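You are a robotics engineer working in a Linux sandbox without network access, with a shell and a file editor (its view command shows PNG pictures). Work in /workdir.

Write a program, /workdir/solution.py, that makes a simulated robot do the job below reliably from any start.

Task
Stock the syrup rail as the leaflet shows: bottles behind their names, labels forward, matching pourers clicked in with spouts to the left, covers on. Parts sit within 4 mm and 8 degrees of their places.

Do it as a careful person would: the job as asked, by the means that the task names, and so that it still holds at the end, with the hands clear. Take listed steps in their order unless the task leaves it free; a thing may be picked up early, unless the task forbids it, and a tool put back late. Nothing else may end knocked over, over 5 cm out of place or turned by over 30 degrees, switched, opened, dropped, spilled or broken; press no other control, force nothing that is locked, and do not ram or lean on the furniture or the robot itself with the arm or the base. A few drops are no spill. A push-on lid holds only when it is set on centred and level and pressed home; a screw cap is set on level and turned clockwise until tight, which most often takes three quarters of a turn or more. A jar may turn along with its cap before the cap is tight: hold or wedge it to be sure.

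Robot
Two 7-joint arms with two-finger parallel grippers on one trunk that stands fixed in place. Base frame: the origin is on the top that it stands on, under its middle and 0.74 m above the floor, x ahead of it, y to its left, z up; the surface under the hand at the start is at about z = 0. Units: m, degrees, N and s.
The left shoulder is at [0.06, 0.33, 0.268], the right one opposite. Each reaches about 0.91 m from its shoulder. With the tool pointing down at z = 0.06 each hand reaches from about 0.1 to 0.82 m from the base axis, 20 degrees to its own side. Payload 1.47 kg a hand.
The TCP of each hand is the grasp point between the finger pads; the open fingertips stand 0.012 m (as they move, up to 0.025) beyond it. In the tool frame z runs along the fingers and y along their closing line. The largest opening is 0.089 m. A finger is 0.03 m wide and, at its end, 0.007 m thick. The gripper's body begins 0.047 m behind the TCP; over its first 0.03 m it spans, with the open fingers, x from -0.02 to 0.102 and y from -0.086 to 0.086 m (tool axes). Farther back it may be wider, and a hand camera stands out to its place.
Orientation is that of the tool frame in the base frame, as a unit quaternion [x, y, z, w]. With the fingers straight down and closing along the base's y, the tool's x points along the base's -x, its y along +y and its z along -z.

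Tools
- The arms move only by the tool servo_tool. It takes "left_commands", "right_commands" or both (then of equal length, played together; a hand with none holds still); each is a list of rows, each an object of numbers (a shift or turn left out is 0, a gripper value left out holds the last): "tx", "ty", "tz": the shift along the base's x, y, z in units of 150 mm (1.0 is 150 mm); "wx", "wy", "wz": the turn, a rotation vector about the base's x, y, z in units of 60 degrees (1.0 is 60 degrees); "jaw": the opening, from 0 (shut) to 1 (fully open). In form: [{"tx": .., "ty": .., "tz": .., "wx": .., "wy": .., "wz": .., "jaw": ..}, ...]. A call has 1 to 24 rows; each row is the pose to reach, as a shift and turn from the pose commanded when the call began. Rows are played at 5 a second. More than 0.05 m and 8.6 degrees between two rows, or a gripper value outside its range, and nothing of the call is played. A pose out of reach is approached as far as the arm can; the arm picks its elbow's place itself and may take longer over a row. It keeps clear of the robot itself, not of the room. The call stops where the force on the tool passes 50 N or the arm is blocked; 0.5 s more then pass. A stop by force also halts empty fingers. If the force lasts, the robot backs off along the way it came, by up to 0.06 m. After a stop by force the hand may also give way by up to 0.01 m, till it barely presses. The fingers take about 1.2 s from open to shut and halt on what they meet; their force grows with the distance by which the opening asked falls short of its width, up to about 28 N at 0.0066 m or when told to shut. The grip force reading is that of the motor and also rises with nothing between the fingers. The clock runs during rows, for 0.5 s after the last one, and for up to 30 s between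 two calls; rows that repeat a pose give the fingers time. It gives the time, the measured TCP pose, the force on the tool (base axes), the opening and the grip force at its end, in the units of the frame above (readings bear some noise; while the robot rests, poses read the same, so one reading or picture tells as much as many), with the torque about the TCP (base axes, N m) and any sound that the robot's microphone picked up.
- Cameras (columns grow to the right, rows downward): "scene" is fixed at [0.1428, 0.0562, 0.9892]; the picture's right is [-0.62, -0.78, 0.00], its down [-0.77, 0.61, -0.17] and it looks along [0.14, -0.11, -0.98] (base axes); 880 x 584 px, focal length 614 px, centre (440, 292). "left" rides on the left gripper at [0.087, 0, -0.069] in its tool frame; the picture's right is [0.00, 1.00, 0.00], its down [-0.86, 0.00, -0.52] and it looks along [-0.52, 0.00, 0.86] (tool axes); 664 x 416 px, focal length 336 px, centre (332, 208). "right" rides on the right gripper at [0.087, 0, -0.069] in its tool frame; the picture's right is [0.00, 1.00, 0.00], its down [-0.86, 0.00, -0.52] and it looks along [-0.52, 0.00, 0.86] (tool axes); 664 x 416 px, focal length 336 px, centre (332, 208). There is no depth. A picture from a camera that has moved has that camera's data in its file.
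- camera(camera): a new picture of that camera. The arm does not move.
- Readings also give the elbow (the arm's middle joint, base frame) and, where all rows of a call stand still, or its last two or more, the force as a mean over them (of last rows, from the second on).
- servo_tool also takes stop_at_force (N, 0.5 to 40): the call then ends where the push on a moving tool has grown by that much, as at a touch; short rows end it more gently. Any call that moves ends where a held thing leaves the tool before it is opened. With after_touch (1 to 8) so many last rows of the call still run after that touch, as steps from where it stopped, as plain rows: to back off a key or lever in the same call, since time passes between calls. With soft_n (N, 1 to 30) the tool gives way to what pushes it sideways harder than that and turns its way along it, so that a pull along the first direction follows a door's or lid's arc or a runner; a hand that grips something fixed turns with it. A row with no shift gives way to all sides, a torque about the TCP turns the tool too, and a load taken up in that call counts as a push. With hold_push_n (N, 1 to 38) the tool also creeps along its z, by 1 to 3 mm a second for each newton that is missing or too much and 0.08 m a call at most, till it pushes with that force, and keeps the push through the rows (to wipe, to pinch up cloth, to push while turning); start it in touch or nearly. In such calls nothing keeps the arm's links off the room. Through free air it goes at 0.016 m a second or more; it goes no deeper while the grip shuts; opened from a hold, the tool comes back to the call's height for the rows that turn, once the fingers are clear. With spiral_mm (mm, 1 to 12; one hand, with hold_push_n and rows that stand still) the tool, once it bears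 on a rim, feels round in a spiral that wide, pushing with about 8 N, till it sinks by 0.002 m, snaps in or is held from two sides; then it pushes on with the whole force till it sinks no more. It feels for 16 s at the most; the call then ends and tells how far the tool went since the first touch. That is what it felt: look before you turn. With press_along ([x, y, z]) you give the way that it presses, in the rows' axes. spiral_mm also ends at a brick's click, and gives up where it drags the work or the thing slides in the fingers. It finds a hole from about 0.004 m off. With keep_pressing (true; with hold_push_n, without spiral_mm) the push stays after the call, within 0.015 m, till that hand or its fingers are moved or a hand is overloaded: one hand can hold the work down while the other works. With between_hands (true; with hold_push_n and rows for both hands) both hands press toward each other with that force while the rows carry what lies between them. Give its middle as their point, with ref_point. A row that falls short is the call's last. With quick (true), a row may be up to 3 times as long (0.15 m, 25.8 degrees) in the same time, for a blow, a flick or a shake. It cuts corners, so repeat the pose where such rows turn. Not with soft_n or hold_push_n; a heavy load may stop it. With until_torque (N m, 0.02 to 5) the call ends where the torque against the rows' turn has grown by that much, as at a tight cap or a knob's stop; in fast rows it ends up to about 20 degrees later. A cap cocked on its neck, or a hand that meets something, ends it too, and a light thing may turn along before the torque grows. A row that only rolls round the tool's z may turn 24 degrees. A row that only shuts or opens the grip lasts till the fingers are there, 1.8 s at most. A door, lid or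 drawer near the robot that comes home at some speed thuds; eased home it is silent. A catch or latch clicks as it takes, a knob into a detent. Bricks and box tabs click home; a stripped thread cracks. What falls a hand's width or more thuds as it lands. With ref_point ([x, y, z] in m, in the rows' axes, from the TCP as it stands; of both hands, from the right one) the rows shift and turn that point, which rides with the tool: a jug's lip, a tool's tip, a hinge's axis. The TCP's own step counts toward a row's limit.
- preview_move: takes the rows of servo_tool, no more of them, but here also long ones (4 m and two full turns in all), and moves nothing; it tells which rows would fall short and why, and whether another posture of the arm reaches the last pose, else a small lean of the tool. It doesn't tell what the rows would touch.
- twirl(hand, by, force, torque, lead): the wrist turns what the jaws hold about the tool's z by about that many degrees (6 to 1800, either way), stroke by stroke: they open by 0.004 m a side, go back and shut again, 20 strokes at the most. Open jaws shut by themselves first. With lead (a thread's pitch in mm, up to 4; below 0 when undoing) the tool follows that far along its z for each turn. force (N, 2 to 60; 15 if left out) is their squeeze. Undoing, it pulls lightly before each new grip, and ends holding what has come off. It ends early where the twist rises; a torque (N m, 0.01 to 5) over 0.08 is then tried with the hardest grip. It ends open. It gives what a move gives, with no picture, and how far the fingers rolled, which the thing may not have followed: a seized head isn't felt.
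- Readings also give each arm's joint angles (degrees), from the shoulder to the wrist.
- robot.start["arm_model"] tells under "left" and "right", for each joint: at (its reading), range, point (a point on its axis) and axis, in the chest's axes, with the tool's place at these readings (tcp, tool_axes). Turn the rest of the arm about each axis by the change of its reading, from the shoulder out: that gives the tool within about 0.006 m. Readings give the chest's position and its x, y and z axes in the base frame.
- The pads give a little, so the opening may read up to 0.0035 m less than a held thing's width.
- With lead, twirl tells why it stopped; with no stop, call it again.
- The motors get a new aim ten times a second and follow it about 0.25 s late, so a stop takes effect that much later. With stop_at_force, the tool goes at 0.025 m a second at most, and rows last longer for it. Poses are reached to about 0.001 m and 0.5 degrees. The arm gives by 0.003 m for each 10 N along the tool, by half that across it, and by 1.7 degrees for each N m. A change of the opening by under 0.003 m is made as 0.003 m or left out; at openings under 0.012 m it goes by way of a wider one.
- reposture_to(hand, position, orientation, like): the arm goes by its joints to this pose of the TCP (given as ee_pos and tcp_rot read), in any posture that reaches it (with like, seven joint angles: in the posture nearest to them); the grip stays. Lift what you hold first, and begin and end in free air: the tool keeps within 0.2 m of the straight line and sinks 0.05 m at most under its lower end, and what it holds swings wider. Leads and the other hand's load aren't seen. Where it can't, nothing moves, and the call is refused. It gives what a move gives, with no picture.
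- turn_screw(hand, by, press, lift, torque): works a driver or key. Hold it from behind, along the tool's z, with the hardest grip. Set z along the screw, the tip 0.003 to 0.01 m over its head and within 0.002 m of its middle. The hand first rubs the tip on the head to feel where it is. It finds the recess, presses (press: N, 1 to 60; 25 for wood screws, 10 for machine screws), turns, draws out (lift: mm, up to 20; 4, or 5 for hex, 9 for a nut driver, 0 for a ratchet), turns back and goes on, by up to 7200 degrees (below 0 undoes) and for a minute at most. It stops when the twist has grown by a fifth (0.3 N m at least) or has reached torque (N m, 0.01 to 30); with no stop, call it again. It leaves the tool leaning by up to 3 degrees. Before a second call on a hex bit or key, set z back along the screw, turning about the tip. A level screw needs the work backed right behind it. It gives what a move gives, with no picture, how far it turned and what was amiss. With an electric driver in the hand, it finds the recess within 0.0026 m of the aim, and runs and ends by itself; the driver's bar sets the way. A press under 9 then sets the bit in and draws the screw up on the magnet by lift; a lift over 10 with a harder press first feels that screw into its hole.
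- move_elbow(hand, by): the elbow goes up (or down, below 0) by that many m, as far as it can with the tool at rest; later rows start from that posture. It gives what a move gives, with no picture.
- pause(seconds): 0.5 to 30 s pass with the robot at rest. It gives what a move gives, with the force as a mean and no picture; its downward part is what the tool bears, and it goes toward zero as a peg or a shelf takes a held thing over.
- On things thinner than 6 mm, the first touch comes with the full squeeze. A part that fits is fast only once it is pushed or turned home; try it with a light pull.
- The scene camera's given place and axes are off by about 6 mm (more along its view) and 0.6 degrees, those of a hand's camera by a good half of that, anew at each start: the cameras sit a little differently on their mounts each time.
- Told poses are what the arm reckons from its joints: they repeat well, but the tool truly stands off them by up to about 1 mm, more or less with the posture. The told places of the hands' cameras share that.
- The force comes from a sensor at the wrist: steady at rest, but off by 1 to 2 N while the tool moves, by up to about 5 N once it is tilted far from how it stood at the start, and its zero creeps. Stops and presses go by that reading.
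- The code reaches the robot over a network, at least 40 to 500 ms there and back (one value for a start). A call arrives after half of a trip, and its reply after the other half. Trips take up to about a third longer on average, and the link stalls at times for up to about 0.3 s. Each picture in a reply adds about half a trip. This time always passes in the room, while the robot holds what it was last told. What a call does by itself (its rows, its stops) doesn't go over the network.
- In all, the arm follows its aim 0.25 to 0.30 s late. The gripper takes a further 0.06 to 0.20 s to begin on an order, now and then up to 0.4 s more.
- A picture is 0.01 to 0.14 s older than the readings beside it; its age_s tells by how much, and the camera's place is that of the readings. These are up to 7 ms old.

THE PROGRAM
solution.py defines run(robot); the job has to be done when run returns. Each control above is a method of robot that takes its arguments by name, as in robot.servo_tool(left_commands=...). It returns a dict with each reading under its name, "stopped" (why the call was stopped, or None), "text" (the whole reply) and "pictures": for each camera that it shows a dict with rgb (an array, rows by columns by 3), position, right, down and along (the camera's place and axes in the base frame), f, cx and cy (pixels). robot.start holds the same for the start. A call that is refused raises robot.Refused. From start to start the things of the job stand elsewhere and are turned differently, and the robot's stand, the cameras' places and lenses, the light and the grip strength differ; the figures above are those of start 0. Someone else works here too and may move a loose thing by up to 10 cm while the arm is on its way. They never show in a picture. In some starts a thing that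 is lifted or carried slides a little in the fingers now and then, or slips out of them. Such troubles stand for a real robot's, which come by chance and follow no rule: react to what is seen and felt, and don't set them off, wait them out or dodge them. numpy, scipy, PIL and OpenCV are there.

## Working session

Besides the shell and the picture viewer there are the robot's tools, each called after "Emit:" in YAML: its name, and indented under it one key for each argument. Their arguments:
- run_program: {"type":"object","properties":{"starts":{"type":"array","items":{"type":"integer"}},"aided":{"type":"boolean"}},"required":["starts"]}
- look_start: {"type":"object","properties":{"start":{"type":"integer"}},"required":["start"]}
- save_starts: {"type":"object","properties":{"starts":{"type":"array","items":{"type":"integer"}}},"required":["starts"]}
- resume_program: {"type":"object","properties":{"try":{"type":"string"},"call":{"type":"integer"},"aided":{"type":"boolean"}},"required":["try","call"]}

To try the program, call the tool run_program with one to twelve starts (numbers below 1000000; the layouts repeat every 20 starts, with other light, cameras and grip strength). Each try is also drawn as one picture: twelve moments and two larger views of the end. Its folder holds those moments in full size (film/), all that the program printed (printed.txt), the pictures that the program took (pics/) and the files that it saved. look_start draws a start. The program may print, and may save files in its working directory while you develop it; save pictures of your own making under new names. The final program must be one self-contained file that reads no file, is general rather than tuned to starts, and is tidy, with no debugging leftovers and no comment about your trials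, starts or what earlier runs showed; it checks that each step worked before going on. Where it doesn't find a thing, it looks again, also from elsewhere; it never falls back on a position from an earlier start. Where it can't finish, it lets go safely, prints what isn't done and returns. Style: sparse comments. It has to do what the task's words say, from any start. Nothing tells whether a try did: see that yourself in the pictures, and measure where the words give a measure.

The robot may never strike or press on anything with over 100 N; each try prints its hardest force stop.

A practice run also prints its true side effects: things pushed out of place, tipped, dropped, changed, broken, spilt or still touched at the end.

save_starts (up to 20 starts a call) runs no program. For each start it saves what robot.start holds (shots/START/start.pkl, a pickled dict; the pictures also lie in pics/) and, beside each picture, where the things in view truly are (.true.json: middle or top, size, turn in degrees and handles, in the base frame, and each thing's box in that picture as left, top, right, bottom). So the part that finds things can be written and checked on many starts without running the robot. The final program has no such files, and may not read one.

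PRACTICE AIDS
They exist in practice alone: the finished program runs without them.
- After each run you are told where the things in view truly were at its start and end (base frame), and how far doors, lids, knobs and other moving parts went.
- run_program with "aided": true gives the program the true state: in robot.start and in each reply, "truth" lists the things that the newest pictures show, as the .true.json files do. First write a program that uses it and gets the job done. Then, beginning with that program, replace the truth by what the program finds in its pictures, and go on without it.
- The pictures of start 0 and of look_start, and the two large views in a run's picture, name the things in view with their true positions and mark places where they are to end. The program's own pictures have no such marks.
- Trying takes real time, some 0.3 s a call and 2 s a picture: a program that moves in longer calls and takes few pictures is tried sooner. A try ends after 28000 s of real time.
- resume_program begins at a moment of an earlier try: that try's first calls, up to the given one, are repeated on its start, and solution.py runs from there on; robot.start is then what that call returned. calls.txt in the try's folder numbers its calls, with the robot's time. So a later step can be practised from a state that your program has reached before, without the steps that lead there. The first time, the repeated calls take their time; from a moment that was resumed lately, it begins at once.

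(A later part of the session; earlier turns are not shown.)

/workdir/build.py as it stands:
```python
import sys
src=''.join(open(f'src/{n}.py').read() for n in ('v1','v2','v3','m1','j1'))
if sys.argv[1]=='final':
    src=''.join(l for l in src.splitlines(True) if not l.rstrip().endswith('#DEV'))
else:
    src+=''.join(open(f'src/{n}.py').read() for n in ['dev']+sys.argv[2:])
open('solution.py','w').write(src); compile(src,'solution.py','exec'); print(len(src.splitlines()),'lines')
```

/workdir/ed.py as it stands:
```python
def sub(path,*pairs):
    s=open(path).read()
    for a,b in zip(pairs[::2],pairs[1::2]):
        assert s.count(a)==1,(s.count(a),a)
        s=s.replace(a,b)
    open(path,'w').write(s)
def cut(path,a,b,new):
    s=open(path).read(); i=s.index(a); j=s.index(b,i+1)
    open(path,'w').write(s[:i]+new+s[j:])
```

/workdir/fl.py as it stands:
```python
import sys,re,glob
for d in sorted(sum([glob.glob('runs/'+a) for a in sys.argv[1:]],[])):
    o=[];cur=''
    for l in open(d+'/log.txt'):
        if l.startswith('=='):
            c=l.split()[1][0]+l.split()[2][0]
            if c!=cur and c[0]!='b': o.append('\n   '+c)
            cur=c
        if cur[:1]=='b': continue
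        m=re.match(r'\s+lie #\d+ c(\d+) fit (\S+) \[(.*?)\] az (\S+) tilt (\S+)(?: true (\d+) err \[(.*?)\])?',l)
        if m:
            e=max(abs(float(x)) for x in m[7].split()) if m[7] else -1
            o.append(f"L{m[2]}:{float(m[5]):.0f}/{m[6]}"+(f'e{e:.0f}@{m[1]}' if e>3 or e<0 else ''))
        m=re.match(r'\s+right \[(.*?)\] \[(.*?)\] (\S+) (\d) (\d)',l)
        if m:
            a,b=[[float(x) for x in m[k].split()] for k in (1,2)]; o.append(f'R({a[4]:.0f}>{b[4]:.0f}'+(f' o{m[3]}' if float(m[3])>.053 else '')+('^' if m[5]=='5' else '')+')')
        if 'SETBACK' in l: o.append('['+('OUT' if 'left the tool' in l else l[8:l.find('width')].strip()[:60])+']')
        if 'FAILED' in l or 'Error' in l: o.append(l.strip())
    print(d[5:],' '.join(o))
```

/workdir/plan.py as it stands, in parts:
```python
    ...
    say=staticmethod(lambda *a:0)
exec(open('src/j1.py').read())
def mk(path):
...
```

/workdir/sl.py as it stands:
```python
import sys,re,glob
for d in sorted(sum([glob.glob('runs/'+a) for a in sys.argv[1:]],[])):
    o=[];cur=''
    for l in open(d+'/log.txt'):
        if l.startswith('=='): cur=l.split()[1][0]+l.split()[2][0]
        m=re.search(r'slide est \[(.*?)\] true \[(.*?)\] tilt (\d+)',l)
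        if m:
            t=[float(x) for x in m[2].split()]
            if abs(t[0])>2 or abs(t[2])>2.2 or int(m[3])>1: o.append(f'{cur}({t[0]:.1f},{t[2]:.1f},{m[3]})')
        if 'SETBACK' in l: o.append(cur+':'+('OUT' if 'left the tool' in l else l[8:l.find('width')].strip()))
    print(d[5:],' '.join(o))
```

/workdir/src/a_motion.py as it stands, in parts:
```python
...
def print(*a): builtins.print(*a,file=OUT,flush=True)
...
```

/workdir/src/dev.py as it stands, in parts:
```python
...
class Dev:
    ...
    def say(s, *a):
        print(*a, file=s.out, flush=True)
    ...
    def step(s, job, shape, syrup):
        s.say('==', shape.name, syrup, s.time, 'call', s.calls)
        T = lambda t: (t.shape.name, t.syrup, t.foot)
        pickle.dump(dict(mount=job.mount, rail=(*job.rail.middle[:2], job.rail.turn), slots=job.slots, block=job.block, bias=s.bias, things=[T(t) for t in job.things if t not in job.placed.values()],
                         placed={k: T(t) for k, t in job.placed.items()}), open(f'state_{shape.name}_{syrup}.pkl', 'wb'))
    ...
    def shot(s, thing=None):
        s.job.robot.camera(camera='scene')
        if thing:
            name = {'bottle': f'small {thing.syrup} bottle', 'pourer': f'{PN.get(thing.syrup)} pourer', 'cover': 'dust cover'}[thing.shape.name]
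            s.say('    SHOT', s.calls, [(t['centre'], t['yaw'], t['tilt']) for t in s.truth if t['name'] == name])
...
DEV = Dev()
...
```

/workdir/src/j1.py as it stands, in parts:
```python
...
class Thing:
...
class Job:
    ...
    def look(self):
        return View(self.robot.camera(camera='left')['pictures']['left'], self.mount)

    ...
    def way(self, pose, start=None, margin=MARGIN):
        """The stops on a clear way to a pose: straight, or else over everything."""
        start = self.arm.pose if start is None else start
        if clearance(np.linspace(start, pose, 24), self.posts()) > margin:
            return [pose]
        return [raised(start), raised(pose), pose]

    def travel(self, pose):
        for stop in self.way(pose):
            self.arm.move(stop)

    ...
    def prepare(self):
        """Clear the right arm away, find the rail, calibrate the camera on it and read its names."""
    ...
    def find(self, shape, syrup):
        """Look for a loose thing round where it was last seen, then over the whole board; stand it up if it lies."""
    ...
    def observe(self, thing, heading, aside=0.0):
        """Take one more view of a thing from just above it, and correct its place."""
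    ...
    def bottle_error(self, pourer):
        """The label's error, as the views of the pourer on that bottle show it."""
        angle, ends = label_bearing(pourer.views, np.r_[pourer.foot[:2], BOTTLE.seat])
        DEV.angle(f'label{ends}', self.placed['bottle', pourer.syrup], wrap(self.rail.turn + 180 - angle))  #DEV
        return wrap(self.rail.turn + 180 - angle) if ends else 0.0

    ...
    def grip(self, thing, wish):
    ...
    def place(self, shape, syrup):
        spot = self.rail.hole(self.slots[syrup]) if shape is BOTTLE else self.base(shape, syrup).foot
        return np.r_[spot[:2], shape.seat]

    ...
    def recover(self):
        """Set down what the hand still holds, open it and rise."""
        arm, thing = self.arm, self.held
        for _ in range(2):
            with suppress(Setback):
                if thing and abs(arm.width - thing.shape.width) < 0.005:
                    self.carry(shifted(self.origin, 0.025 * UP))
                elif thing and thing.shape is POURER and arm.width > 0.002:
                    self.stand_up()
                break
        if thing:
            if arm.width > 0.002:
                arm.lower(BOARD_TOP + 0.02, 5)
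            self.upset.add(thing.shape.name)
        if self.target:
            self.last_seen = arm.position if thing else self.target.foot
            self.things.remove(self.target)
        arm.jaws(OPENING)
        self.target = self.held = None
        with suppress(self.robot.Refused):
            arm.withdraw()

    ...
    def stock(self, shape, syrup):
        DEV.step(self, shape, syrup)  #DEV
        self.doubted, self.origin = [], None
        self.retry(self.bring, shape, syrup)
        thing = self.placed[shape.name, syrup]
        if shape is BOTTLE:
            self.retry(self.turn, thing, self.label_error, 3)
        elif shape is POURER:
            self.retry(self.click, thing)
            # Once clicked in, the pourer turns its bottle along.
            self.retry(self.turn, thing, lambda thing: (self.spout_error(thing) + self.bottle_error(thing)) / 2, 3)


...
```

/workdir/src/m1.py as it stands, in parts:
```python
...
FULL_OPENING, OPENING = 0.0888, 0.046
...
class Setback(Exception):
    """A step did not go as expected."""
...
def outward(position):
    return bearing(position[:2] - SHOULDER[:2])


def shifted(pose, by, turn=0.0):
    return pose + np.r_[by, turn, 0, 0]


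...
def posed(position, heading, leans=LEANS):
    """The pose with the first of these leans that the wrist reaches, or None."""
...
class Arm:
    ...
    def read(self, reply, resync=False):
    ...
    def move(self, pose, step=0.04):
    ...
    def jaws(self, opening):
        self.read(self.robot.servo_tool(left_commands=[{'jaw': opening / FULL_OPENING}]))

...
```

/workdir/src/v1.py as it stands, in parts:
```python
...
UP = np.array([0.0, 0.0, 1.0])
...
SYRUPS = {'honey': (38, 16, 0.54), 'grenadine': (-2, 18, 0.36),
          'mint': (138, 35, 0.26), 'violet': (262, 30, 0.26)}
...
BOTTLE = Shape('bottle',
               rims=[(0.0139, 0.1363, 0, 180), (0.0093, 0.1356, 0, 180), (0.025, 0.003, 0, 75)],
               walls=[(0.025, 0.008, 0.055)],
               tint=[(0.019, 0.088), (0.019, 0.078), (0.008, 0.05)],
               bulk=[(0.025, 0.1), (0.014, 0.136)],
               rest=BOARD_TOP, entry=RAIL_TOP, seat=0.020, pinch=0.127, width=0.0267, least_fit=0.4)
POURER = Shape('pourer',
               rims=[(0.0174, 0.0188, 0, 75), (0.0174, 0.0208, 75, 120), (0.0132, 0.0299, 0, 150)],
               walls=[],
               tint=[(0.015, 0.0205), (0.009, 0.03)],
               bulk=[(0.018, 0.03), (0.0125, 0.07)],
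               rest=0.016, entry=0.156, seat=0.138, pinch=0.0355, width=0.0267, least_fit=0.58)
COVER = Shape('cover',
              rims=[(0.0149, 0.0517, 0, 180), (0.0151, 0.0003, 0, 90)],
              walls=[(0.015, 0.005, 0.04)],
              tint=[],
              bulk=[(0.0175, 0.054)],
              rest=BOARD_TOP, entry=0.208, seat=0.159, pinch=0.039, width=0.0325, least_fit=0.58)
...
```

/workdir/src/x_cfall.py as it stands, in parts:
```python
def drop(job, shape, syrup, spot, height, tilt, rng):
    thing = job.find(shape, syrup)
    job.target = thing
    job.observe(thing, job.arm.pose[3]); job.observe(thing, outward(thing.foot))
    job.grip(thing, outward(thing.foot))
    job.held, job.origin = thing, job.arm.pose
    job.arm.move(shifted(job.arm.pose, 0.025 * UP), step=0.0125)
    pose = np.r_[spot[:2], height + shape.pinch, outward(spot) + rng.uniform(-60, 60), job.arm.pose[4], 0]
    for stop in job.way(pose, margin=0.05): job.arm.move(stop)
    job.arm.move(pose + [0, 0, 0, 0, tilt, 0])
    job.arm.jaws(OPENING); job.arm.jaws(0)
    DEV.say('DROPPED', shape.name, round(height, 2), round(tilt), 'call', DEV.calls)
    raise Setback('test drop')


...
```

Emit:
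run_program:
  starts: [300,301,302,303,304,305,306,307,308,309,310,311]
  aided: true

```text
start 300: the program ran to its end; ended at 825 s after 606 calls; force stops 0; side effects: none; picture: runs/034_start300/film.png
truly, at the start (base frame, m): small honey bottle middle [0.253, -0.097, 0.08], turned -50.0 degrees; dust cover middle [0.31, -0.315, 0.039], turned -90.0 degrees; small grenadine bottle middle [0.261, -0.18, 0.08], turned -115.0 degrees; dust cover middle [0.322, -0.251, 0.039], turned -90.0 degrees; small mint bottle middle [0.261, 0.07, 0.08], turned -75.0 degrees; dust cover middle [0.369, -0.332, 0.039], turned -142.0 degrees; small violet bottle middle [0.251, -0.013, 0.08], turned -140.0 degrees; dust cover middle [0.392, -0.251, 0.039], turned -90.0 degrees; yellow pourer middle [0.374, 0.18, 0.051], turned -20.0 degrees; red pourer middle [0.316, 0.18, 0.051], turned 110.0 degrees; green pourer middle [0.432, 0.18, 0.051], turned -150.0 degrees; purple pourer middle [0.258, 0.18, 0.051], turned 40.0 degrees; pourer block middle [0.345, 0.18, 0.023], turned -90.0 degrees; syrup rail middle [0.4, -0.055, 0.037], turned -90.0 degrees; syrup leaflet middle [0.625, -0.055, 0.133], turned -90.0 degrees; black prep board middle [0.355, -0.055, 0.006], turned -90.0 degrees
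truly, at the end (base frame, m): small honey bottle middle [0.399, 0.05, 0.088], turned -90.0 degrees; dust cover middle [0.399, -0.021, 0.186], turned -76.0 degrees; small grenadine bottle middle [0.399, -0.021, 0.088], turned -91.0 degrees; dust cover middle [0.399, -0.09, 0.186], turned -75.0 degrees; small mint bottle middle [0.399, -0.09, 0.088], turned -93.0 degrees; dust cover middle [0.399, -0.161, 0.186], turned -132.0 degrees; small violet bottle middle [0.399, -0.161, 0.088], turned -91.0 degrees; dust cover middle [0.399, 0.05, 0.186], turned -70.0 degrees; yellow pourer middle [0.399, 0.05, 0.173], turned -86.0 degrees; red pourer middle [0.399, -0.021, 0.173], turned -93.0 degrees; green pourer middle [0.399, -0.09, 0.173], turned -91.0 degrees; purple pourer middle [0.399, -0.161, 0.173], turned -90.0 degrees; pourer block middle [0.345, 0.18, 0.023], turned -90.0 degrees

start 301: the program ran to its end; ended at 929 s after 542 calls; force stops 0; side effects: none; picture: runs/034_start301/film.png
truly, at the start (base frame, m): small honey bottle middle [0.253, -0.097, 0.08], turned -50.0 degrees; dust cover middle [0.303, -0.321, 0.039], turned -123.0 degrees; small grenadine bottle middle [0.261, -0.18, 0.08], turned -115.0 degrees; dust cover middle [0.322, -0.251, 0.039], turned -90.0 degrees; small mint bottle middle [0.261, 0.07, 0.08], turned -75.0 degrees; dust cover middle [0.38, -0.315, 0.039], turned -90.0 degrees; small violet bottle middle [0.251, -0.013, 0.08], turned -140.0 degrees; dust cover middle [0.392, -0.251, 0.039], turned -90.0 degrees; yellow pourer middle [0.374, 0.18, 0.051], turned -20.0 degrees; red pourer middle [0.316, 0.18, 0.051], turned 110.0 degrees; green pourer middle [0.432, 0.18, 0.051], turned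 -150.0 degrees; purple pourer middle [0.258, 0.18, 0.051], turned 40.0 degrees; syrup rail middle [0.4, -0.055, 0.037], turned -90.0 degrees; pourer block middle [0.345, 0.18, 0.023], turned -90.0 degrees; black prep board middle [0.355, -0.055, 0.006], turned -90.0 degrees; syrup leaflet middle [0.625, -0.055, 0.133], turned -90.0 degrees
truly, at the end (base frame, m): small honey bottle middle [0.4, 0.049, 0.088], turned -90.0 degrees; dust cover middle [0.399, -0.09, 0.186], turned -105.0 degrees; small grenadine bottle middle [0.399, -0.021, 0.088], turned -91.0 degrees; dust cover middle [0.399, -0.02, 0.186], turned -70.0 degrees; small mint bottle middle [0.399, -0.09, 0.088], turned -92.0 degrees; dust cover middle [0.399, -0.16, 0.186], turned -82.0 degrees; small violet bottle middle [0.399, -0.161, 0.088], turned -88.0 degrees; dust cover middle [0.401, 0.048, 0.186], turned -70.0 degrees; yellow pourer middle [0.4, 0.049, 0.173], turned -89.0 degrees; red pourer middle [0.399, -0.021, 0.173], turned -91.0 degrees; green pourer middle [0.399, -0.09, 0.173], turned -95.0 degrees; purple pourer middle [0.399, -0.161, 0.173], turned -89.0 degrees; pourer block middle [0.345, 0.18, 0.023], turned -90.0 degrees

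start 302: the program ran to its end; ended at 948 s after 613 calls; force stops 0; side effects: none; picture: runs/034_start302/film.png
truly, at the start (base frame, m): small honey bottle middle [0.217, -0.158, 0.08], turned -123.0 degrees; dust cover middle [0.259, -0.381, 0.039], turned -52.0 degrees; small grenadine bottle middle [0.224, -0.234, 0.08], turned -99.0 degrees; dust cover middle [0.272, -0.301, 0.039], turned -90.0 degrees; small mint bottle middle [0.231, 0.023, 0.08], turned 43.0 degrees; dust cover middle [0.322, -0.382, 0.039], turned -57.0 degrees; small violet bottle middle [0.201, -0.063, 0.08], turned -140.0 degrees; dust cover middle [0.342, -0.301, 0.039], turned -90.0 degrees; yellow pourer middle [0.324, 0.13, 0.051], turned -20.0 degrees; red pourer middle [0.266, 0.13, 0.051], turned 110.0 degrees; green pourer middle [0.382, 0.13, 0.051], turned -150.0 degrees; purple pourer middle [0.208, 0.13, 0.051], turned 40.0 degrees; syrup leaflet middle [0.575, -0.105, 0.133], turned -90.0 degrees; syrup rail middle [0.35, -0.105, 0.037], turned -90.0 degrees; black prep board middle [0.305, -0.105, 0.006], turned -90.0 degrees; pourer block middle [0.295, 0.13, 0.023], turned -90.0 degrees
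truly, at the end (base frame, m): small honey bottle middle [0.35, -0.001, 0.088], turned -91.0 degrees; dust cover middle [0.35, -0.21, 0.186], turned -40.0 degrees; small grenadine bottle middle [0.351, -0.071, 0.088], turned -87.0 degrees; dust cover middle [0.351, -0.071, 0.186], turned -71.0 degrees; small mint bottle middle [0.35, -0.141, 0.088], turned -93.0 degrees; dust cover middle [0.35, -0.14, 0.186], turned -71.0 degrees; small violet bottle middle [0.35, -0.21, 0.088], turned -92.0 degrees; dust cover middle [0.351, -0.001, 0.186], turned -73.0 degrees; yellow pourer middle [0.35, -0.001, 0.173], turned -91.0 degrees; red pourer middle [0.351, -0.071, 0.173], turned -91.0 degrees; green pourer middle [0.35, -0.141, 0.173], turned -93.0 degrees; purple pourer middle [0.35, -0.21, 0.173], turned -89.0 degrees; pourer block middle [0.295, 0.131, 0.023], turned -90.0 degrees

start 303: the program ran to its end; ended at 978 s after 631 calls; force stops 0; side effects: none; picture: runs/034_start303/film.png
truly, at the start (base frame, m): small honey bottle middle [0.203, -0.147, 0.08], turned -50.0 degrees; dust cover middle [0.26, -0.365, 0.039], turned -90.0 degrees; small grenadine bottle middle [0.194, -0.232, 0.08], turned -139.0 degrees; dust cover middle [0.272, -0.301, 0.039], turned -90.0 degrees; small mint bottle middle [0.2, 0.04, 0.08], turned 14.0 degrees; dust cover middle [0.33, -0.365, 0.039], turned -90.0 degrees; small violet bottle middle [0.201, -0.063, 0.08], turned -140.0 degrees; dust cover middle [0.327, -0.293, 0.039], turned 36.0 degrees; yellow pourer middle [0.324, 0.13, 0.051], turned -20.0 degrees; red pourer middle [0.266, 0.13, 0.051], turned 110.0 degrees; green pourer middle [0.382, 0.13, 0.051], turned -150.0 degrees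; purple pourer middle [0.208, 0.13, 0.051], turned 40.0 degrees; syrup leaflet middle [0.575, -0.105, 0.133], turned -90.0 degrees; syrup rail middle [0.35, -0.105, 0.037], turned -90.0 degrees; pourer block middle [0.295, 0.13, 0.023], turned -90.0 degrees; black prep board middle [0.305, -0.105, 0.006], turned -90.0 degrees
truly, at the end (base frame, m): small honey bottle middle [0.351, 0.0, 0.088], turned -91.0 degrees; dust cover middle [0.351, -0.211, 0.186], turned -77.0 degrees; small grenadine bottle middle [0.351, -0.071, 0.088], turned -89.0 degrees; dust cover middle [0.351, -0.142, 0.186], turned -76.0 degrees; small mint bottle middle [0.351, -0.141, 0.088], turned -91.0 degrees; dust cover middle [0.351, -0.071, 0.186], turned -72.0 degrees; small violet bottle middle [0.351, -0.211, 0.088], turned -90.0 degrees; dust cover middle [0.351, -0.001, 0.186], turned 53.0 degrees; yellow pourer middle [0.351, 0.0, 0.173], turned -88.0 degrees; red pourer middle [0.351, -0.071, 0.173], turned -88.0 degrees; green pourer middle [0.351, -0.141, 0.173], turned -92.0 degrees; purple pourer middle [0.351, -0.211, 0.173], turned -91.0 degrees; pourer block middle [0.295, 0.13, 0.023], turned -90.0 degrees

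start 304: the program ran to its end; ended at 790 s after 595 calls; force stops 0; side effects: none; picture: runs/034_start304/film.png
truly, at the start (base frame, m): small honey bottle middle [0.253, -0.147, 0.08], turned -50.0 degrees; dust cover middle [0.31, -0.365, 0.039], turned -90.0 degrees; small grenadine bottle middle [0.261, -0.23, 0.08], turned -115.0 degrees; dust cover middle [0.322, -0.301, 0.039], turned -90.0 degrees; small mint bottle middle [0.261, 0.02, 0.08], turned -75.0 degrees; dust cover middle [0.38, -0.365, 0.039], turned -90.0 degrees; small violet bottle middle [0.251, -0.063, 0.08], turned -140.0 degrees; dust cover middle [0.392, -0.301, 0.039], turned -90.0 degrees; yellow pourer middle [0.374, 0.13, 0.051], turned -20.0 degrees; red pourer middle [0.316, 0.13, 0.051], turned 110.0 degrees; green pourer middle [0.432, 0.13, 0.051], turned -150.0 degrees; purple pourer middle [0.258, 0.13, 0.051], turned 40.0 degrees; pourer block middle [0.345, 0.13, 0.023], turned -90.0 degrees; syrup rail middle [0.4, -0.105, 0.037], turned -90.0 degrees; black prep board middle [0.355, -0.105, 0.006], turned -90.0 degrees; syrup leaflet middle [0.625, -0.105, 0.133], turned -90.0 degrees
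truly, at the end (base frame, m): small honey bottle middle [0.4, -0.001, 0.088], turned -89.0 degrees; dust cover middle [0.4, -0.211, 0.186], turned -77.0 degrees; small grenadine bottle middle [0.401, -0.071, 0.088], turned -89.0 degrees; dust cover middle [0.401, -0.071, 0.186], turned -69.0 degrees; small mint bottle middle [0.4, -0.141, 0.088], turned -91.0 degrees; dust cover middle [0.4, -0.142, 0.186], turned -93.0 degrees; small violet bottle middle [0.4, -0.211, 0.088], turned -90.0 degrees; dust cover middle [0.4, -0.001, 0.186], turned -73.0 degrees; yellow pourer middle [0.4, -0.001, 0.173], turned -91.0 degrees; red pourer middle [0.401, -0.071, 0.173], turned -90.0 degrees; green pourer middle [0.4, -0.141, 0.173], turned -91.0 degrees; purple pourer middle [0.4, -0.211, 0.173], turned -89.0 degrees; pourer block middle [0.345, 0.13, 0.023], turned -90.0 degrees

start 305: the program ran to its end; ended at 697 s after 537 calls; force stops 0; side effects: none; picture: runs/034_start305/film.png
truly, at the start (base frame, m): small honey bottle middle [0.203, -0.147, 0.08], turned -50.0 degrees; dust cover middle [0.26, -0.365, 0.039], turned -90.0 degrees; small grenadine bottle middle [0.211, -0.23, 0.08], turned -115.0 degrees; dust cover middle [0.285, -0.304, 0.039], turned 164.0 degrees; small mint bottle middle [0.211, 0.02, 0.08], turned -75.0 degrees; dust cover middle [0.33, -0.365, 0.039], turned -90.0 degrees; small violet bottle middle [0.201, -0.063, 0.08], turned -140.0 degrees; dust cover middle [0.356, -0.305, 0.039], turned 120.0 degrees; yellow pourer middle [0.324, 0.13, 0.051], turned -20.0 degrees; red pourer middle [0.266, 0.13, 0.051], turned 110.0 degrees; green pourer middle [0.382, 0.13, 0.051], turned -150.0 degrees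; purple pourer middle [0.208, 0.13, 0.051], turned 40.0 degrees; syrup leaflet middle [0.575, -0.105, 0.133], turned -90.0 degrees; syrup rail middle [0.35, -0.105, 0.037], turned -90.0 degrees; black prep board middle [0.305, -0.105, 0.006], turned -90.0 degrees; pourer block middle [0.295, 0.13, 0.023], turned -90.0 degrees
truly, at the end (base frame, m): small honey bottle middle [0.351, -0.001, 0.088], turned -90.0 degrees; dust cover middle [0.351, -0.21, 0.186], turned -78.0 degrees; small grenadine bottle middle [0.35, -0.07, 0.088], turned -90.0 degrees; dust cover middle [0.35, -0.069, 0.186], turned -180.0 degrees; small mint bottle middle [0.35, -0.141, 0.088], turned -92.0 degrees; dust cover middle [0.349, -0.14, 0.186], turned -79.0 degrees; small violet bottle middle [0.351, -0.211, 0.088], turned -90.0 degrees; dust cover middle [0.351, -0.001, 0.186], turned 136.0 degrees; yellow pourer middle [0.351, -0.001, 0.173], turned -90.0 degrees; red pourer middle [0.35, -0.07, 0.173], turned -90.0 degrees; green pourer middle [0.35, -0.141, 0.173], turned -91.0 degrees; purple pourer middle [0.351, -0.211, 0.173], turned -89.0 degrees; pourer block middle [0.295, 0.13, 0.023], turned -90.0 degrees

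start 306: the program ran to its end; ended at 908 s after 551 calls; force stops 0; side effects: none; picture: runs/034_start306/film.png
truly, at the start (base frame, m): small honey bottle middle [0.203, -0.147, 0.08], turned -50.0 degrees; dust cover middle [0.26, -0.365, 0.039], turned -90.0 degrees; small grenadine bottle middle [0.194, -0.232, 0.08], turned -124.0 degrees; dust cover middle [0.272, -0.301, 0.039], turned -90.0 degrees; small mint bottle middle [0.211, 0.02, 0.08], turned -75.0 degrees; dust cover middle [0.33, -0.365, 0.039], turned -90.0 degrees; small violet bottle middle [0.201, -0.063, 0.08], turned -140.0 degrees; dust cover middle [0.342, -0.301, 0.039], turned -90.0 degrees; yellow pourer middle [0.324, 0.13, 0.051], turned -20.0 degrees; red pourer middle [0.266, 0.13, 0.051], turned 110.0 degrees; green pourer middle [0.382, 0.13, 0.051], turned -150.0 degrees; purple pourer middle [0.208, 0.13, 0.051], turned 40.0 degrees; syrup leaflet middle [0.575, -0.105, 0.133], turned -90.0 degrees; syrup rail middle [0.35, -0.105, 0.037], turned -90.0 degrees; black prep board middle [0.305, -0.105, 0.006], turned -90.0 degrees; pourer block middle [0.295, 0.13, 0.023], turned -90.0 degrees
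truly, at the end (base frame, m): small honey bottle middle [0.351, -0.001, 0.088], turned -90.0 degrees; dust cover middle [0.351, -0.209, 0.186], turned -78.0 degrees; small grenadine bottle middle [0.351, -0.07, 0.088], turned -92.0 degrees; dust cover middle [0.351, -0.141, 0.186], turned -76.0 degrees; small mint bottle middle [0.351, -0.14, 0.088], turned -90.0 degrees; dust cover middle [0.351, -0.07, 0.186], turned -70.0 degrees; small violet bottle middle [0.351, -0.21, 0.088], turned -90.0 degrees; dust cover middle [0.351, -0.001, 0.186], turned -73.0 degrees; yellow pourer middle [0.351, -0.001, 0.173], turned -88.0 degrees; red pourer middle [0.351, -0.07, 0.173], turned -91.0 degrees; green pourer middle [0.351, -0.14, 0.173], turned -91.0 degrees; purple pourer middle [0.351, -0.21, 0.173], turned -90.0 degrees; pourer block middle [0.295, 0.13, 0.023], turned -90.0 degrees

start 307: the program ran to its end; ended at 715 s after 553 calls; force stops 0; side effects: none; picture: runs/034_start307/film.png
truly, at the start (base frame, m): small honey bottle middle [0.203, -0.147, 0.08], turned -50.0 degrees; dust cover middle [0.269, -0.376, 0.039], turned -31.0 degrees; small grenadine bottle middle [0.211, -0.23, 0.08], turned -115.0 degrees; dust cover middle [0.272, -0.301, 0.039], turned -90.0 degrees; small mint bottle middle [0.211, 0.02, 0.08], turned -75.0 degrees; dust cover middle [0.33, -0.365, 0.039], turned -90.0 degrees; small violet bottle middle [0.201, -0.063, 0.08], turned -140.0 degrees; dust cover middle [0.342, -0.301, 0.039], turned -90.0 degrees; yellow pourer middle [0.324, 0.13, 0.051], turned -20.0 degrees; red pourer middle [0.266, 0.13, 0.051], turned 110.0 degrees; green pourer middle [0.382, 0.13, 0.051], turned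 -150.0 degrees; purple pourer middle [0.208, 0.13, 0.051], turned 40.0 degrees; syrup leaflet middle [0.575, -0.105, 0.133], turned -90.0 degrees; syrup rail middle [0.35, -0.105, 0.037], turned -90.0 degrees; black prep board middle [0.305, -0.105, 0.006], turned -90.0 degrees; pourer block middle [0.295, 0.13, 0.023], turned -90.0 degrees
truly, at the end (base frame, m): small honey bottle middle [0.35, -0.001, 0.088], turned -90.0 degrees; dust cover middle [0.349, -0.211, 0.186], turned -19.0 degrees; small grenadine bottle middle [0.35, -0.071, 0.088], turned -92.0 degrees; dust cover middle [0.351, -0.141, 0.186], turned -77.0 degrees; small mint bottle middle [0.351, -0.141, 0.088], turned -92.0 degrees; dust cover middle [0.349, -0.071, 0.186], turned -61.0 degrees; small violet bottle middle [0.349, -0.211, 0.088], turned -88.0 degrees; dust cover middle [0.35, -0.001, 0.186], turned -73.0 degrees; yellow pourer middle [0.35, -0.001, 0.173], turned -92.0 degrees; red pourer middle [0.35, -0.071, 0.173], turned -91.0 degrees; green pourer middle [0.351, -0.141, 0.173], turned -93.0 degrees; purple pourer middle [0.349, -0.211, 0.173], turned -90.0 degrees; pourer block middle [0.295, 0.13, 0.023], turned -90.0 degrees

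start 308: the program ran to its end; ended at 709 s after 528 calls; force stops 0; side effects: none; picture: runs/034_start308/film.png
truly, at the start (base frame, m): small honey bottle middle [0.203, -0.147, 0.08], turned -50.0 degrees; dust cover middle [0.26, -0.365, 0.039], turned -90.0 degrees; small grenadine bottle middle [0.192, -0.235, 0.08], turned 142.0 degrees; dust cover middle [0.272, -0.301, 0.039], turned -90.0 degrees; small mint bottle middle [0.211, 0.02, 0.08], turned -75.0 degrees; dust cover middle [0.33, -0.365, 0.039], turned -90.0 degrees; small violet bottle middle [0.201, -0.063, 0.08], turned -140.0 degrees; dust cover middle [0.356, -0.305, 0.039], turned 163.0 degrees; yellow pourer middle [0.324, 0.13, 0.051], turned -20.0 degrees; red pourer middle [0.266, 0.13, 0.051], turned 110.0 degrees; green pourer middle [0.382, 0.13, 0.051], turned -150.0 degrees; purple pourer middle [0.208, 0.13, 0.051], turned 40.0 degrees; syrup leaflet middle [0.575, -0.105, 0.133], turned -90.0 degrees; syrup rail middle [0.35, -0.105, 0.037], turned -90.0 degrees; pourer block middle [0.295, 0.13, 0.023], turned -90.0 degrees; black prep board middle [0.305, -0.105, 0.006], turned -90.0 degrees
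truly, at the end (base frame, m): small honey bottle middle [0.35, -0.001, 0.088], turned -90.0 degrees; dust cover middle [0.349, -0.211, 0.186], turned -78.0 degrees; small grenadine bottle middle [0.351, -0.071, 0.088], turned -89.0 degrees; dust cover middle [0.351, -0.071, 0.186], turned -72.0 degrees; small mint bottle middle [0.349, -0.141, 0.088], turned -91.0 degrees; dust cover middle [0.349, -0.141, 0.186], turned -81.0 degrees; small violet bottle middle [0.35, -0.211, 0.088], turned -89.0 degrees; dust cover middle [0.35, -0.001, 0.186], turned 180.0 degrees; yellow pourer middle [0.35, -0.001, 0.173], turned -90.0 degrees; red pourer middle [0.351, -0.071, 0.173], turned -90.0 degrees; green pourer middle [0.349, -0.141, 0.173], turned -91.0 degrees; purple pourer middle [0.35, -0.211, 0.173], turned -89.0 degrees; pourer block middle [0.295, 0.13, 0.023], turned -90.0 degrees

start 309: the program ran to its end; ended at 797 s after 623 calls; force stops 0; side effects: none; picture: runs/034_start309/film.png
truly, at the start (base frame, m): small honey bottle middle [0.203, -0.147, 0.08], turned -50.0 degrees; dust cover middle [0.26, -0.365, 0.039], turned -90.0 degrees; small grenadine bottle middle [0.222, -0.233, 0.08], turned -177.0 degrees; dust cover middle [0.272, -0.301, 0.039], turned -90.0 degrees; small mint bottle middle [0.211, 0.02, 0.08], turned -75.0 degrees; dust cover middle [0.33, -0.365, 0.039], turned -90.0 degrees; small violet bottle middle [0.201, -0.063, 0.08], turned -140.0 degrees; dust cover middle [0.342, -0.301, 0.039], turned -90.0 degrees; yellow pourer middle [0.324, 0.13, 0.051], turned -20.0 degrees; red pourer middle [0.266, 0.13, 0.051], turned 110.0 degrees; green pourer middle [0.382, 0.13, 0.051], turned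 -150.0 degrees; purple pourer middle [0.208, 0.13, 0.051], turned 40.0 degrees; syrup leaflet middle [0.575, -0.105, 0.133], turned -90.0 degrees; syrup rail middle [0.35, -0.105, 0.037], turned -90.0 degrees; black prep board middle [0.305, -0.105, 0.006], turned -90.0 degrees; pourer block middle [0.295, 0.13, 0.023], turned -90.0 degrees
truly, at the end (base frame, m): small honey bottle middle [0.349, -0.001, 0.088], turned -90.0 degrees; dust cover middle [0.349, -0.139, 0.186], turned -74.0 degrees; small grenadine bottle middle [0.35, -0.069, 0.088], turned -93.0 degrees; dust cover middle [0.35, -0.069, 0.186], turned -72.0 degrees; small mint bottle middle [0.349, -0.14, 0.088], turned -91.0 degrees; dust cover middle [0.349, -0.211, 0.186], turned -82.0 degrees; small violet bottle middle [0.349, -0.211, 0.088], turned -90.0 degrees; dust cover middle [0.349, -0.001, 0.186], turned -73.0 degrees; yellow pourer middle [0.349, -0.001, 0.173], turned -92.0 degrees; red pourer middle [0.35, -0.069, 0.173], turned -95.0 degrees; green pourer middle [0.349, -0.14, 0.173], turned -93.0 degrees; purple pourer middle [0.349, -0.211, 0.173], turned -90.0 degrees; pourer block middle [0.295, 0.13, 0.023], turned -90.0 degrees

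start 310: the program ran to its end; ended at 887 s after 560 calls; force stops 0; side effects: none; picture: runs/034_start310/film.png
truly, at the start (base frame, m): small honey bottle middle [0.203, -0.147, 0.08], turned -50.0 degrees; dust cover middle [0.274, -0.373, 0.039], turned 139.0 degrees; small grenadine bottle middle [0.211, -0.23, 0.08], turned -115.0 degrees; dust cover middle [0.289, -0.301, 0.039], turned 165.0 degrees; small mint bottle middle [0.211, 0.02, 0.08], turned -75.0 degrees; dust cover middle [0.33, -0.365, 0.039], turned -90.0 degrees; small violet bottle middle [0.201, -0.063, 0.08], turned -140.0 degrees; dust cover middle [0.342, -0.301, 0.039], turned -90.0 degrees; yellow pourer middle [0.324, 0.13, 0.051], turned -20.0 degrees; red pourer middle [0.266, 0.13, 0.051], turned 110.0 degrees; green pourer middle [0.382, 0.13, 0.051], turned -150.0 degrees; purple pourer middle [0.208, 0.13, 0.051], turned 40.0 degrees; syrup leaflet middle [0.575, -0.105, 0.133], turned -90.0 degrees; syrup rail middle [0.35, -0.105, 0.037], turned -90.0 degrees; black prep board middle [0.305, -0.105, 0.006], turned -90.0 degrees; pourer block middle [0.295, 0.13, 0.023], turned -90.0 degrees
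truly, at the end (base frame, m): small honey bottle middle [0.351, -0.001, 0.088], turned -90.0 degrees; dust cover middle [0.351, -0.211, 0.186], turned 151.0 degrees; small grenadine bottle middle [0.35, -0.071, 0.088], turned -91.0 degrees; dust cover middle [0.35, -0.071, 0.186], turned 170.0 degrees; small mint bottle middle [0.351, -0.141, 0.088], turned -92.0 degrees; dust cover middle [0.35, -0.141, 0.186], turned -60.0 degrees; small violet bottle middle [0.351, -0.211, 0.088], turned -92.0 degrees; dust cover middle [0.351, -0.001, 0.186], turned -66.0 degrees; yellow pourer middle [0.351, -0.001, 0.173], turned -88.0 degrees; red pourer middle [0.35, -0.071, 0.173], turned -90.0 degrees; green pourer middle [0.351, -0.141, 0.173], turned -91.0 degrees; purple pourer middle [0.351, -0.211, 0.173], turned -88.0 degrees; pourer block middle [0.295, 0.13, 0.023], turned -90.0 degrees

start 311: the program ran to its end; ended at 813 s after 572 calls; force stops 0; side effects: none; picture: runs/034_start311/film.png
truly, at the start (base frame, m): small honey bottle middle [0.203, -0.147, 0.08], turned -50.0 degrees; dust cover middle [0.271, -0.375, 0.039], turned -179.0 degrees; small grenadine bottle middle [0.211, -0.23, 0.08], turned -115.0 degrees; dust cover middle [0.255, -0.315, 0.039], turned -25.0 degrees; small mint bottle middle [0.211, 0.02, 0.08], turned -75.0 degrees; dust cover middle [0.33, -0.365, 0.039], turned -90.0 degrees; small violet bottle middle [0.201, -0.063, 0.08], turned -140.0 degrees; dust cover middle [0.342, -0.301, 0.039], turned -90.0 degrees; yellow pourer middle [0.324, 0.13, 0.051], turned -20.0 degrees; red pourer middle [0.266, 0.13, 0.051], turned 110.0 degrees; green pourer middle [0.382, 0.13, 0.051], turned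 -150.0 degrees; purple pourer middle [0.208, 0.13, 0.051], turned 40.0 degrees; syrup leaflet middle [0.575, -0.105, 0.133], turned -90.0 degrees; syrup rail middle [0.35, -0.105, 0.037], turned -90.0 degrees; pourer block middle [0.295, 0.13, 0.023], turned -90.0 degrees; black prep board middle [0.305, -0.105, 0.006], turned -90.0 degrees
truly, at the end (base frame, m): small honey bottle middle [0.35, -0.001, 0.088], turned -90.0 degrees; dust cover middle [0.35, -0.211, 0.186], turned -167.0 degrees; small grenadine bottle middle [0.351, -0.071, 0.088], turned -90.0 degrees; dust cover middle [0.351, -0.002, 0.186], turned -1.0 degrees; small mint bottle middle [0.35, -0.141, 0.088], turned -91.0 degrees; dust cover middle [0.35, -0.141, 0.186], turned -60.0 degrees; small violet bottle middle [0.351, -0.211, 0.088], turned -90.0 degrees; dust cover middle [0.351, -0.072, 0.186], turned -78.0 degrees; yellow pourer middle [0.35, -0.001, 0.173], turned -89.0 degrees; red pourer middle [0.351, -0.071, 0.173], turned -93.0 degrees; green pourer middle [0.35, -0.141, 0.173], turned -91.0 degrees; purple pourer middle [0.351, -0.211, 0.173], turned -88.0 degrees; pourer block middle [0.295, 0.13, 0.023], turned -90.0 degrees
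```

```bash
cd /workdir && python3 sl.py '034*' && python3 fl.py '034*' | tr -d '\n' | sed 's/034_/\n/g; s/   [pc][hgmv] *\b//g' | cut -c1-250; echo; cat runs/034*/printed.txt; python3 - <<'E'
import glob,re,numpy as np
for kind in ('spout','label','label1','label2'):
    e=[float(m[1]) for f in glob.glob('runs/034*/log.txt')+glob.glob('runs/032*/log.txt') for m in re.finditer(r'\n    '+kind+r' by \S+ true \S+ err (\S+)',open(f).read())]
    print(kind,len(e),np.mean(e).round(2),np.std(e).round(2),np.percentile(e,[0,1,5,95,99,100]).round(1))
E
sed -n '/== pourer mint/,/== pourer violet/p' runs/034_start301/log.txt | grep -E 'spout|label|press'
```

```text
034_start300 bh(-0.8,-4.0,0) bv(0.8,-2.5,0) ph(-1.3,-2.3,0) pg(0.8,-2.3,0) pm(-0.2,-2.6,0) cv(-0.3,-5.6,1)
034_start301 
034_start302 bm:OUT pg(2.0,-1.3,0) pm(0.7,-3.5,1) cg(0.0,-3.0,0) cm(-2.1,-4.0,0) cv(-0.6,-3.1,0)
034_start303 pv(-0.1,-3.4,0) cg:OUT
034_start304 bh(-2.0,-1.2,0) bm(-2.5,-0.2,0) ph(-2.4,0.3,0) pm(0.7,-3.3,0) pv(-2.3,-1.9,0) cm(-0.5,-2.4,0) cm(-0.3,-2.4,0)
034_start305 bg(0.0,-4.5,1) cm(0.4,-3.9,2)
034_start306 cg:the cover is not where it was expected
034_start307 
034_start308 
034_start309 cm:the cover is not where it was expected
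034_start310 
034_start311 bg:OUT

start300 pg pv cg cv
start301 pg pv cg cv
start302 pg pv cg cv
start303 pg pv cg [OUT] L0.80:0/0 L0.87:0/0 L0.82:0/0
start304 pg pv cg cv
start305 pg pv cg cv
start306 pg pv cg [the cover is not where it was expected] cv
start307 pg pv cg cv
start308 pg pv cg cv
start309 pg pv cg  [the cover is not where it was expected] 
start310 pg pv cg cv
start311 pg pv cg cv

spout 274 -0.15 1.04 [-3.7 -2.5 -1.8  1.6  2.4  3.1]
label 155 -0.64 1.02 [-4.8 -2.8 -2.   1.6  2.5  3. ]
label1 82 -0.18 0.74 [-1.4 -1.4 -1.3  1.2  1.4  1.4]
label2 117 -0.47 0.65 [-2.  -1.7 -1.5  0.6  1.1  1.2]
    spout by 59.9 true 60.0 err -0.1
    spout by 24.4 true 25.0 err -0.6
    label1 by 1.6 true 2.0 err -0.4
    spout by 2.0 true 2.0 err -0.0
    label1 by 1.6 true 2.0 err -0.4
    press 10 29.7 [ 0.221 -0.554 -1.796] snap
    spout by 4.7 true 5.0 err -0.3
    label1 by 1.1 true 2.0 err -0.9
```

```bash
cd /workdir && python3 - <<'E'
import glob,re,numpy as np
for f in sorted(glob.glob('runs/027*/log.txt')+glob.glob('runs/03[1-4]*/log.txt')+glob.glob('runs/029*/log.txt')):
    L=open(f).read().split('\n'); cur=''
    for i,l in enumerate(L):
        if l.startswith('=='): cur=' '.join(l.split()[1:3])
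        if l.startswith('SETBACK') and ('left the tool' in l or 'slipped' in l):
            shots=[x for x in L[i:i+8] if 'SHOT' in x]
            ctx='rescue' if any('gripped' in x for x in L[i-4:i]) else ''
            print(f[5:17],cur,ctx,l[l.find('width'):][:75],'|',(shots[-1][9:110] if shots and 'cover' not in cur else ''))
E
```

```text
027_start207 pourer violet  width 0.0 [  0.23   -0.211   0.276 -72.594  -0.32    0.049] | 401 [([0.207, -0.263, 0.022], 40.0, 116)]
027_start217 bottle mint  width 0.0 [  0.212   0.021   0.164 -53.13   -0.41    0.051] | 110 [([0.211, 0.02, 0.08], -76.0, 0)]
027_start217 bottle mint  width 0.0 [  0.211   0.019   0.163 -53.847  -0.052   0.102] | 133 [([0.21, 0.019, 0.08], -78.0, 0)]
027_start240 cover mint  width 0.0 [  0.279  -0.09    0.272 -52.106   2.256   0.082] | 
029_start245 bottle grenadine  width 0.0 [  0.21   -0.231   0.164 -77.821   0.089   0.072] | 80 [([0.21, -0.229, 0.08], -114.0, 0)]
031_start246 pourer mint  width 0.0 [  0.208  -0.146   0.122 -66.014  -0.158   0.034] | 464 [([0.066, -0.085, 0.024], -174.0, 60)]
031_start246 pourer violet  width 0.0 [ 0.209 -0.146  0.123 18.642  0.132  0.094] | 694 [([0.21, -0.146, 0.047], 74.0, 0)]
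031_start246 cover mint  width 0.0 [   0.229   -0.141    0.244 -100.108   10.       0.152] | 
031_start246 cover violet rescue width | 
031_start246 cover violet rescue width | 
031_start246 cover violet rescue width 0.0456 [ 0.211 -0.139  0.15  50.72   4.819 -0.001] | 
031_start247 bottle mint  width 0.0 [  0.211   0.021   0.165 -53.079   0.154   0.205] | 108 [([0.211, 0.02, 0.08], -76.0, 0)]
031_start247 pourer violet rescue width 0.0461 [  0.21   -0.152   0.15  -80.269 -30.084   0.264] | 
031_start247 cover violet rescue width | 
031_start250 bottle honey  width 0.0 [  0.204  -0.147   0.165 -40.348  -0.108  -0.04 ] | 39 [([0.203, -0.148, 0.08], -46.0, 0)]
031_start250 pourer mint rescue width 0.0456 [ 0.209 -0.145  0.15  70.05  -0.066 -0.094] | 
032_start253 bottle mint  width 0.0 [  0.211   0.02    0.167 -52.874  -0.      0.   ] | 109 [([0.212, 0.02, 0.08], -77.0, 0)]
032_start254 pourer violet  width 0.0081 [  0.23    0.085   0.134 -55.292   0.      0.   ] | 375 [([0.213, -0.063, 0.047], -32.0, 0)]
032_start254 cover honey  width 0.0 [  0.229  -0.      0.165 -62.929   0.277  -0.233] | 
034_start302 bottle mint  width 0.0 [ 0.274 -0.14   0.174  2.062  0.004  0.229] | 113 [([0.272, -0.097, 0.08], 40.0, 0)]
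034_start303 cover grenadine  width 0.0 [  0.27   -0.322   0.121 -66.327  14.112   0.03 ] | 
034_start311 bottle grenadine  width 0.0 [  0.211  -0.23    0.164 -76.353   0.071  -0.09 ] | 76 [([0.212, -0.229, 0.08], -112.0, 0)]
```

```bash
cd /workdir && python3 - <<'E'
from ed import *
sub('src/j1.py',"            self.things.remove(self.target)\n","            self.things = [other for other in self.things if other is not self.target]\n",
"self.bottle_error(thing)) / 2, 3)","self.bottle_error(thing)) / 2, 2)")
E
cat > src/x_near.py <<'E'


def drop(job, shape, syrup, rng):
    thing = job.find(shape, syrup)
    job.target = thing
    job.observe(thing, job.arm.pose[3]); job.observe(thing, outward(thing.foot))
    job.grip(thing, outward(thing.foot))
    job.held, job.origin = thing, job.arm.pose
    job.arm.move(shifted(job.arm.pose, 0.025 * UP), step=0.0125)
    back = rng.uniform(-.1, -.015)
    spot = job.place(shape, syrup) + back * job.rail.back + rng.uniform(-.01, .01) * job.rail.left
    pose = np.r_[spot[:2], 0.24 + shape.pinch, outward(spot) + rng.uniform(-40, 40), job.arm.pose[4], 0]
    for stop in job.way(pose, margin=0.05): job.arm.move(stop)
    job.arm.jaws(OPENING); job.arm.jaws(0)
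    DEV.say('DROPPED', shape.name, round(back, 3), 'call', DEV.calls)
    raise Setback('test drop')


def _run(robot):
    job = Job(robot)
    rng = np.random.default_rng(int(robot.start['pictures']['left']['rgb'].sum()))
    job.prepare()
    for syrup in SYRUPS:
        job.stock(BOTTLE, syrup)
    for shape, syrup in product((POURER, COVER), SYRUPS):
        DEV.step(job, shape, syrup)
        job.doubted, job.origin = [], None
        try:
            drop(job, shape, syrup, rng)
        except (Setback, robot.Refused) as s:
            DEV.say('  ', s); job.recover(); DEV.shot(Thing(shape, syrup, 0))
        try:
            job.stock(shape, syrup)
        except Setback as s:
            DEV.say('FAILED', s)
            break
    job.travel(posed(np.array([0.36, 0.3, 0.33]), -60))
E
python3 build.py dev x_near
```

```text
1527 lines
```

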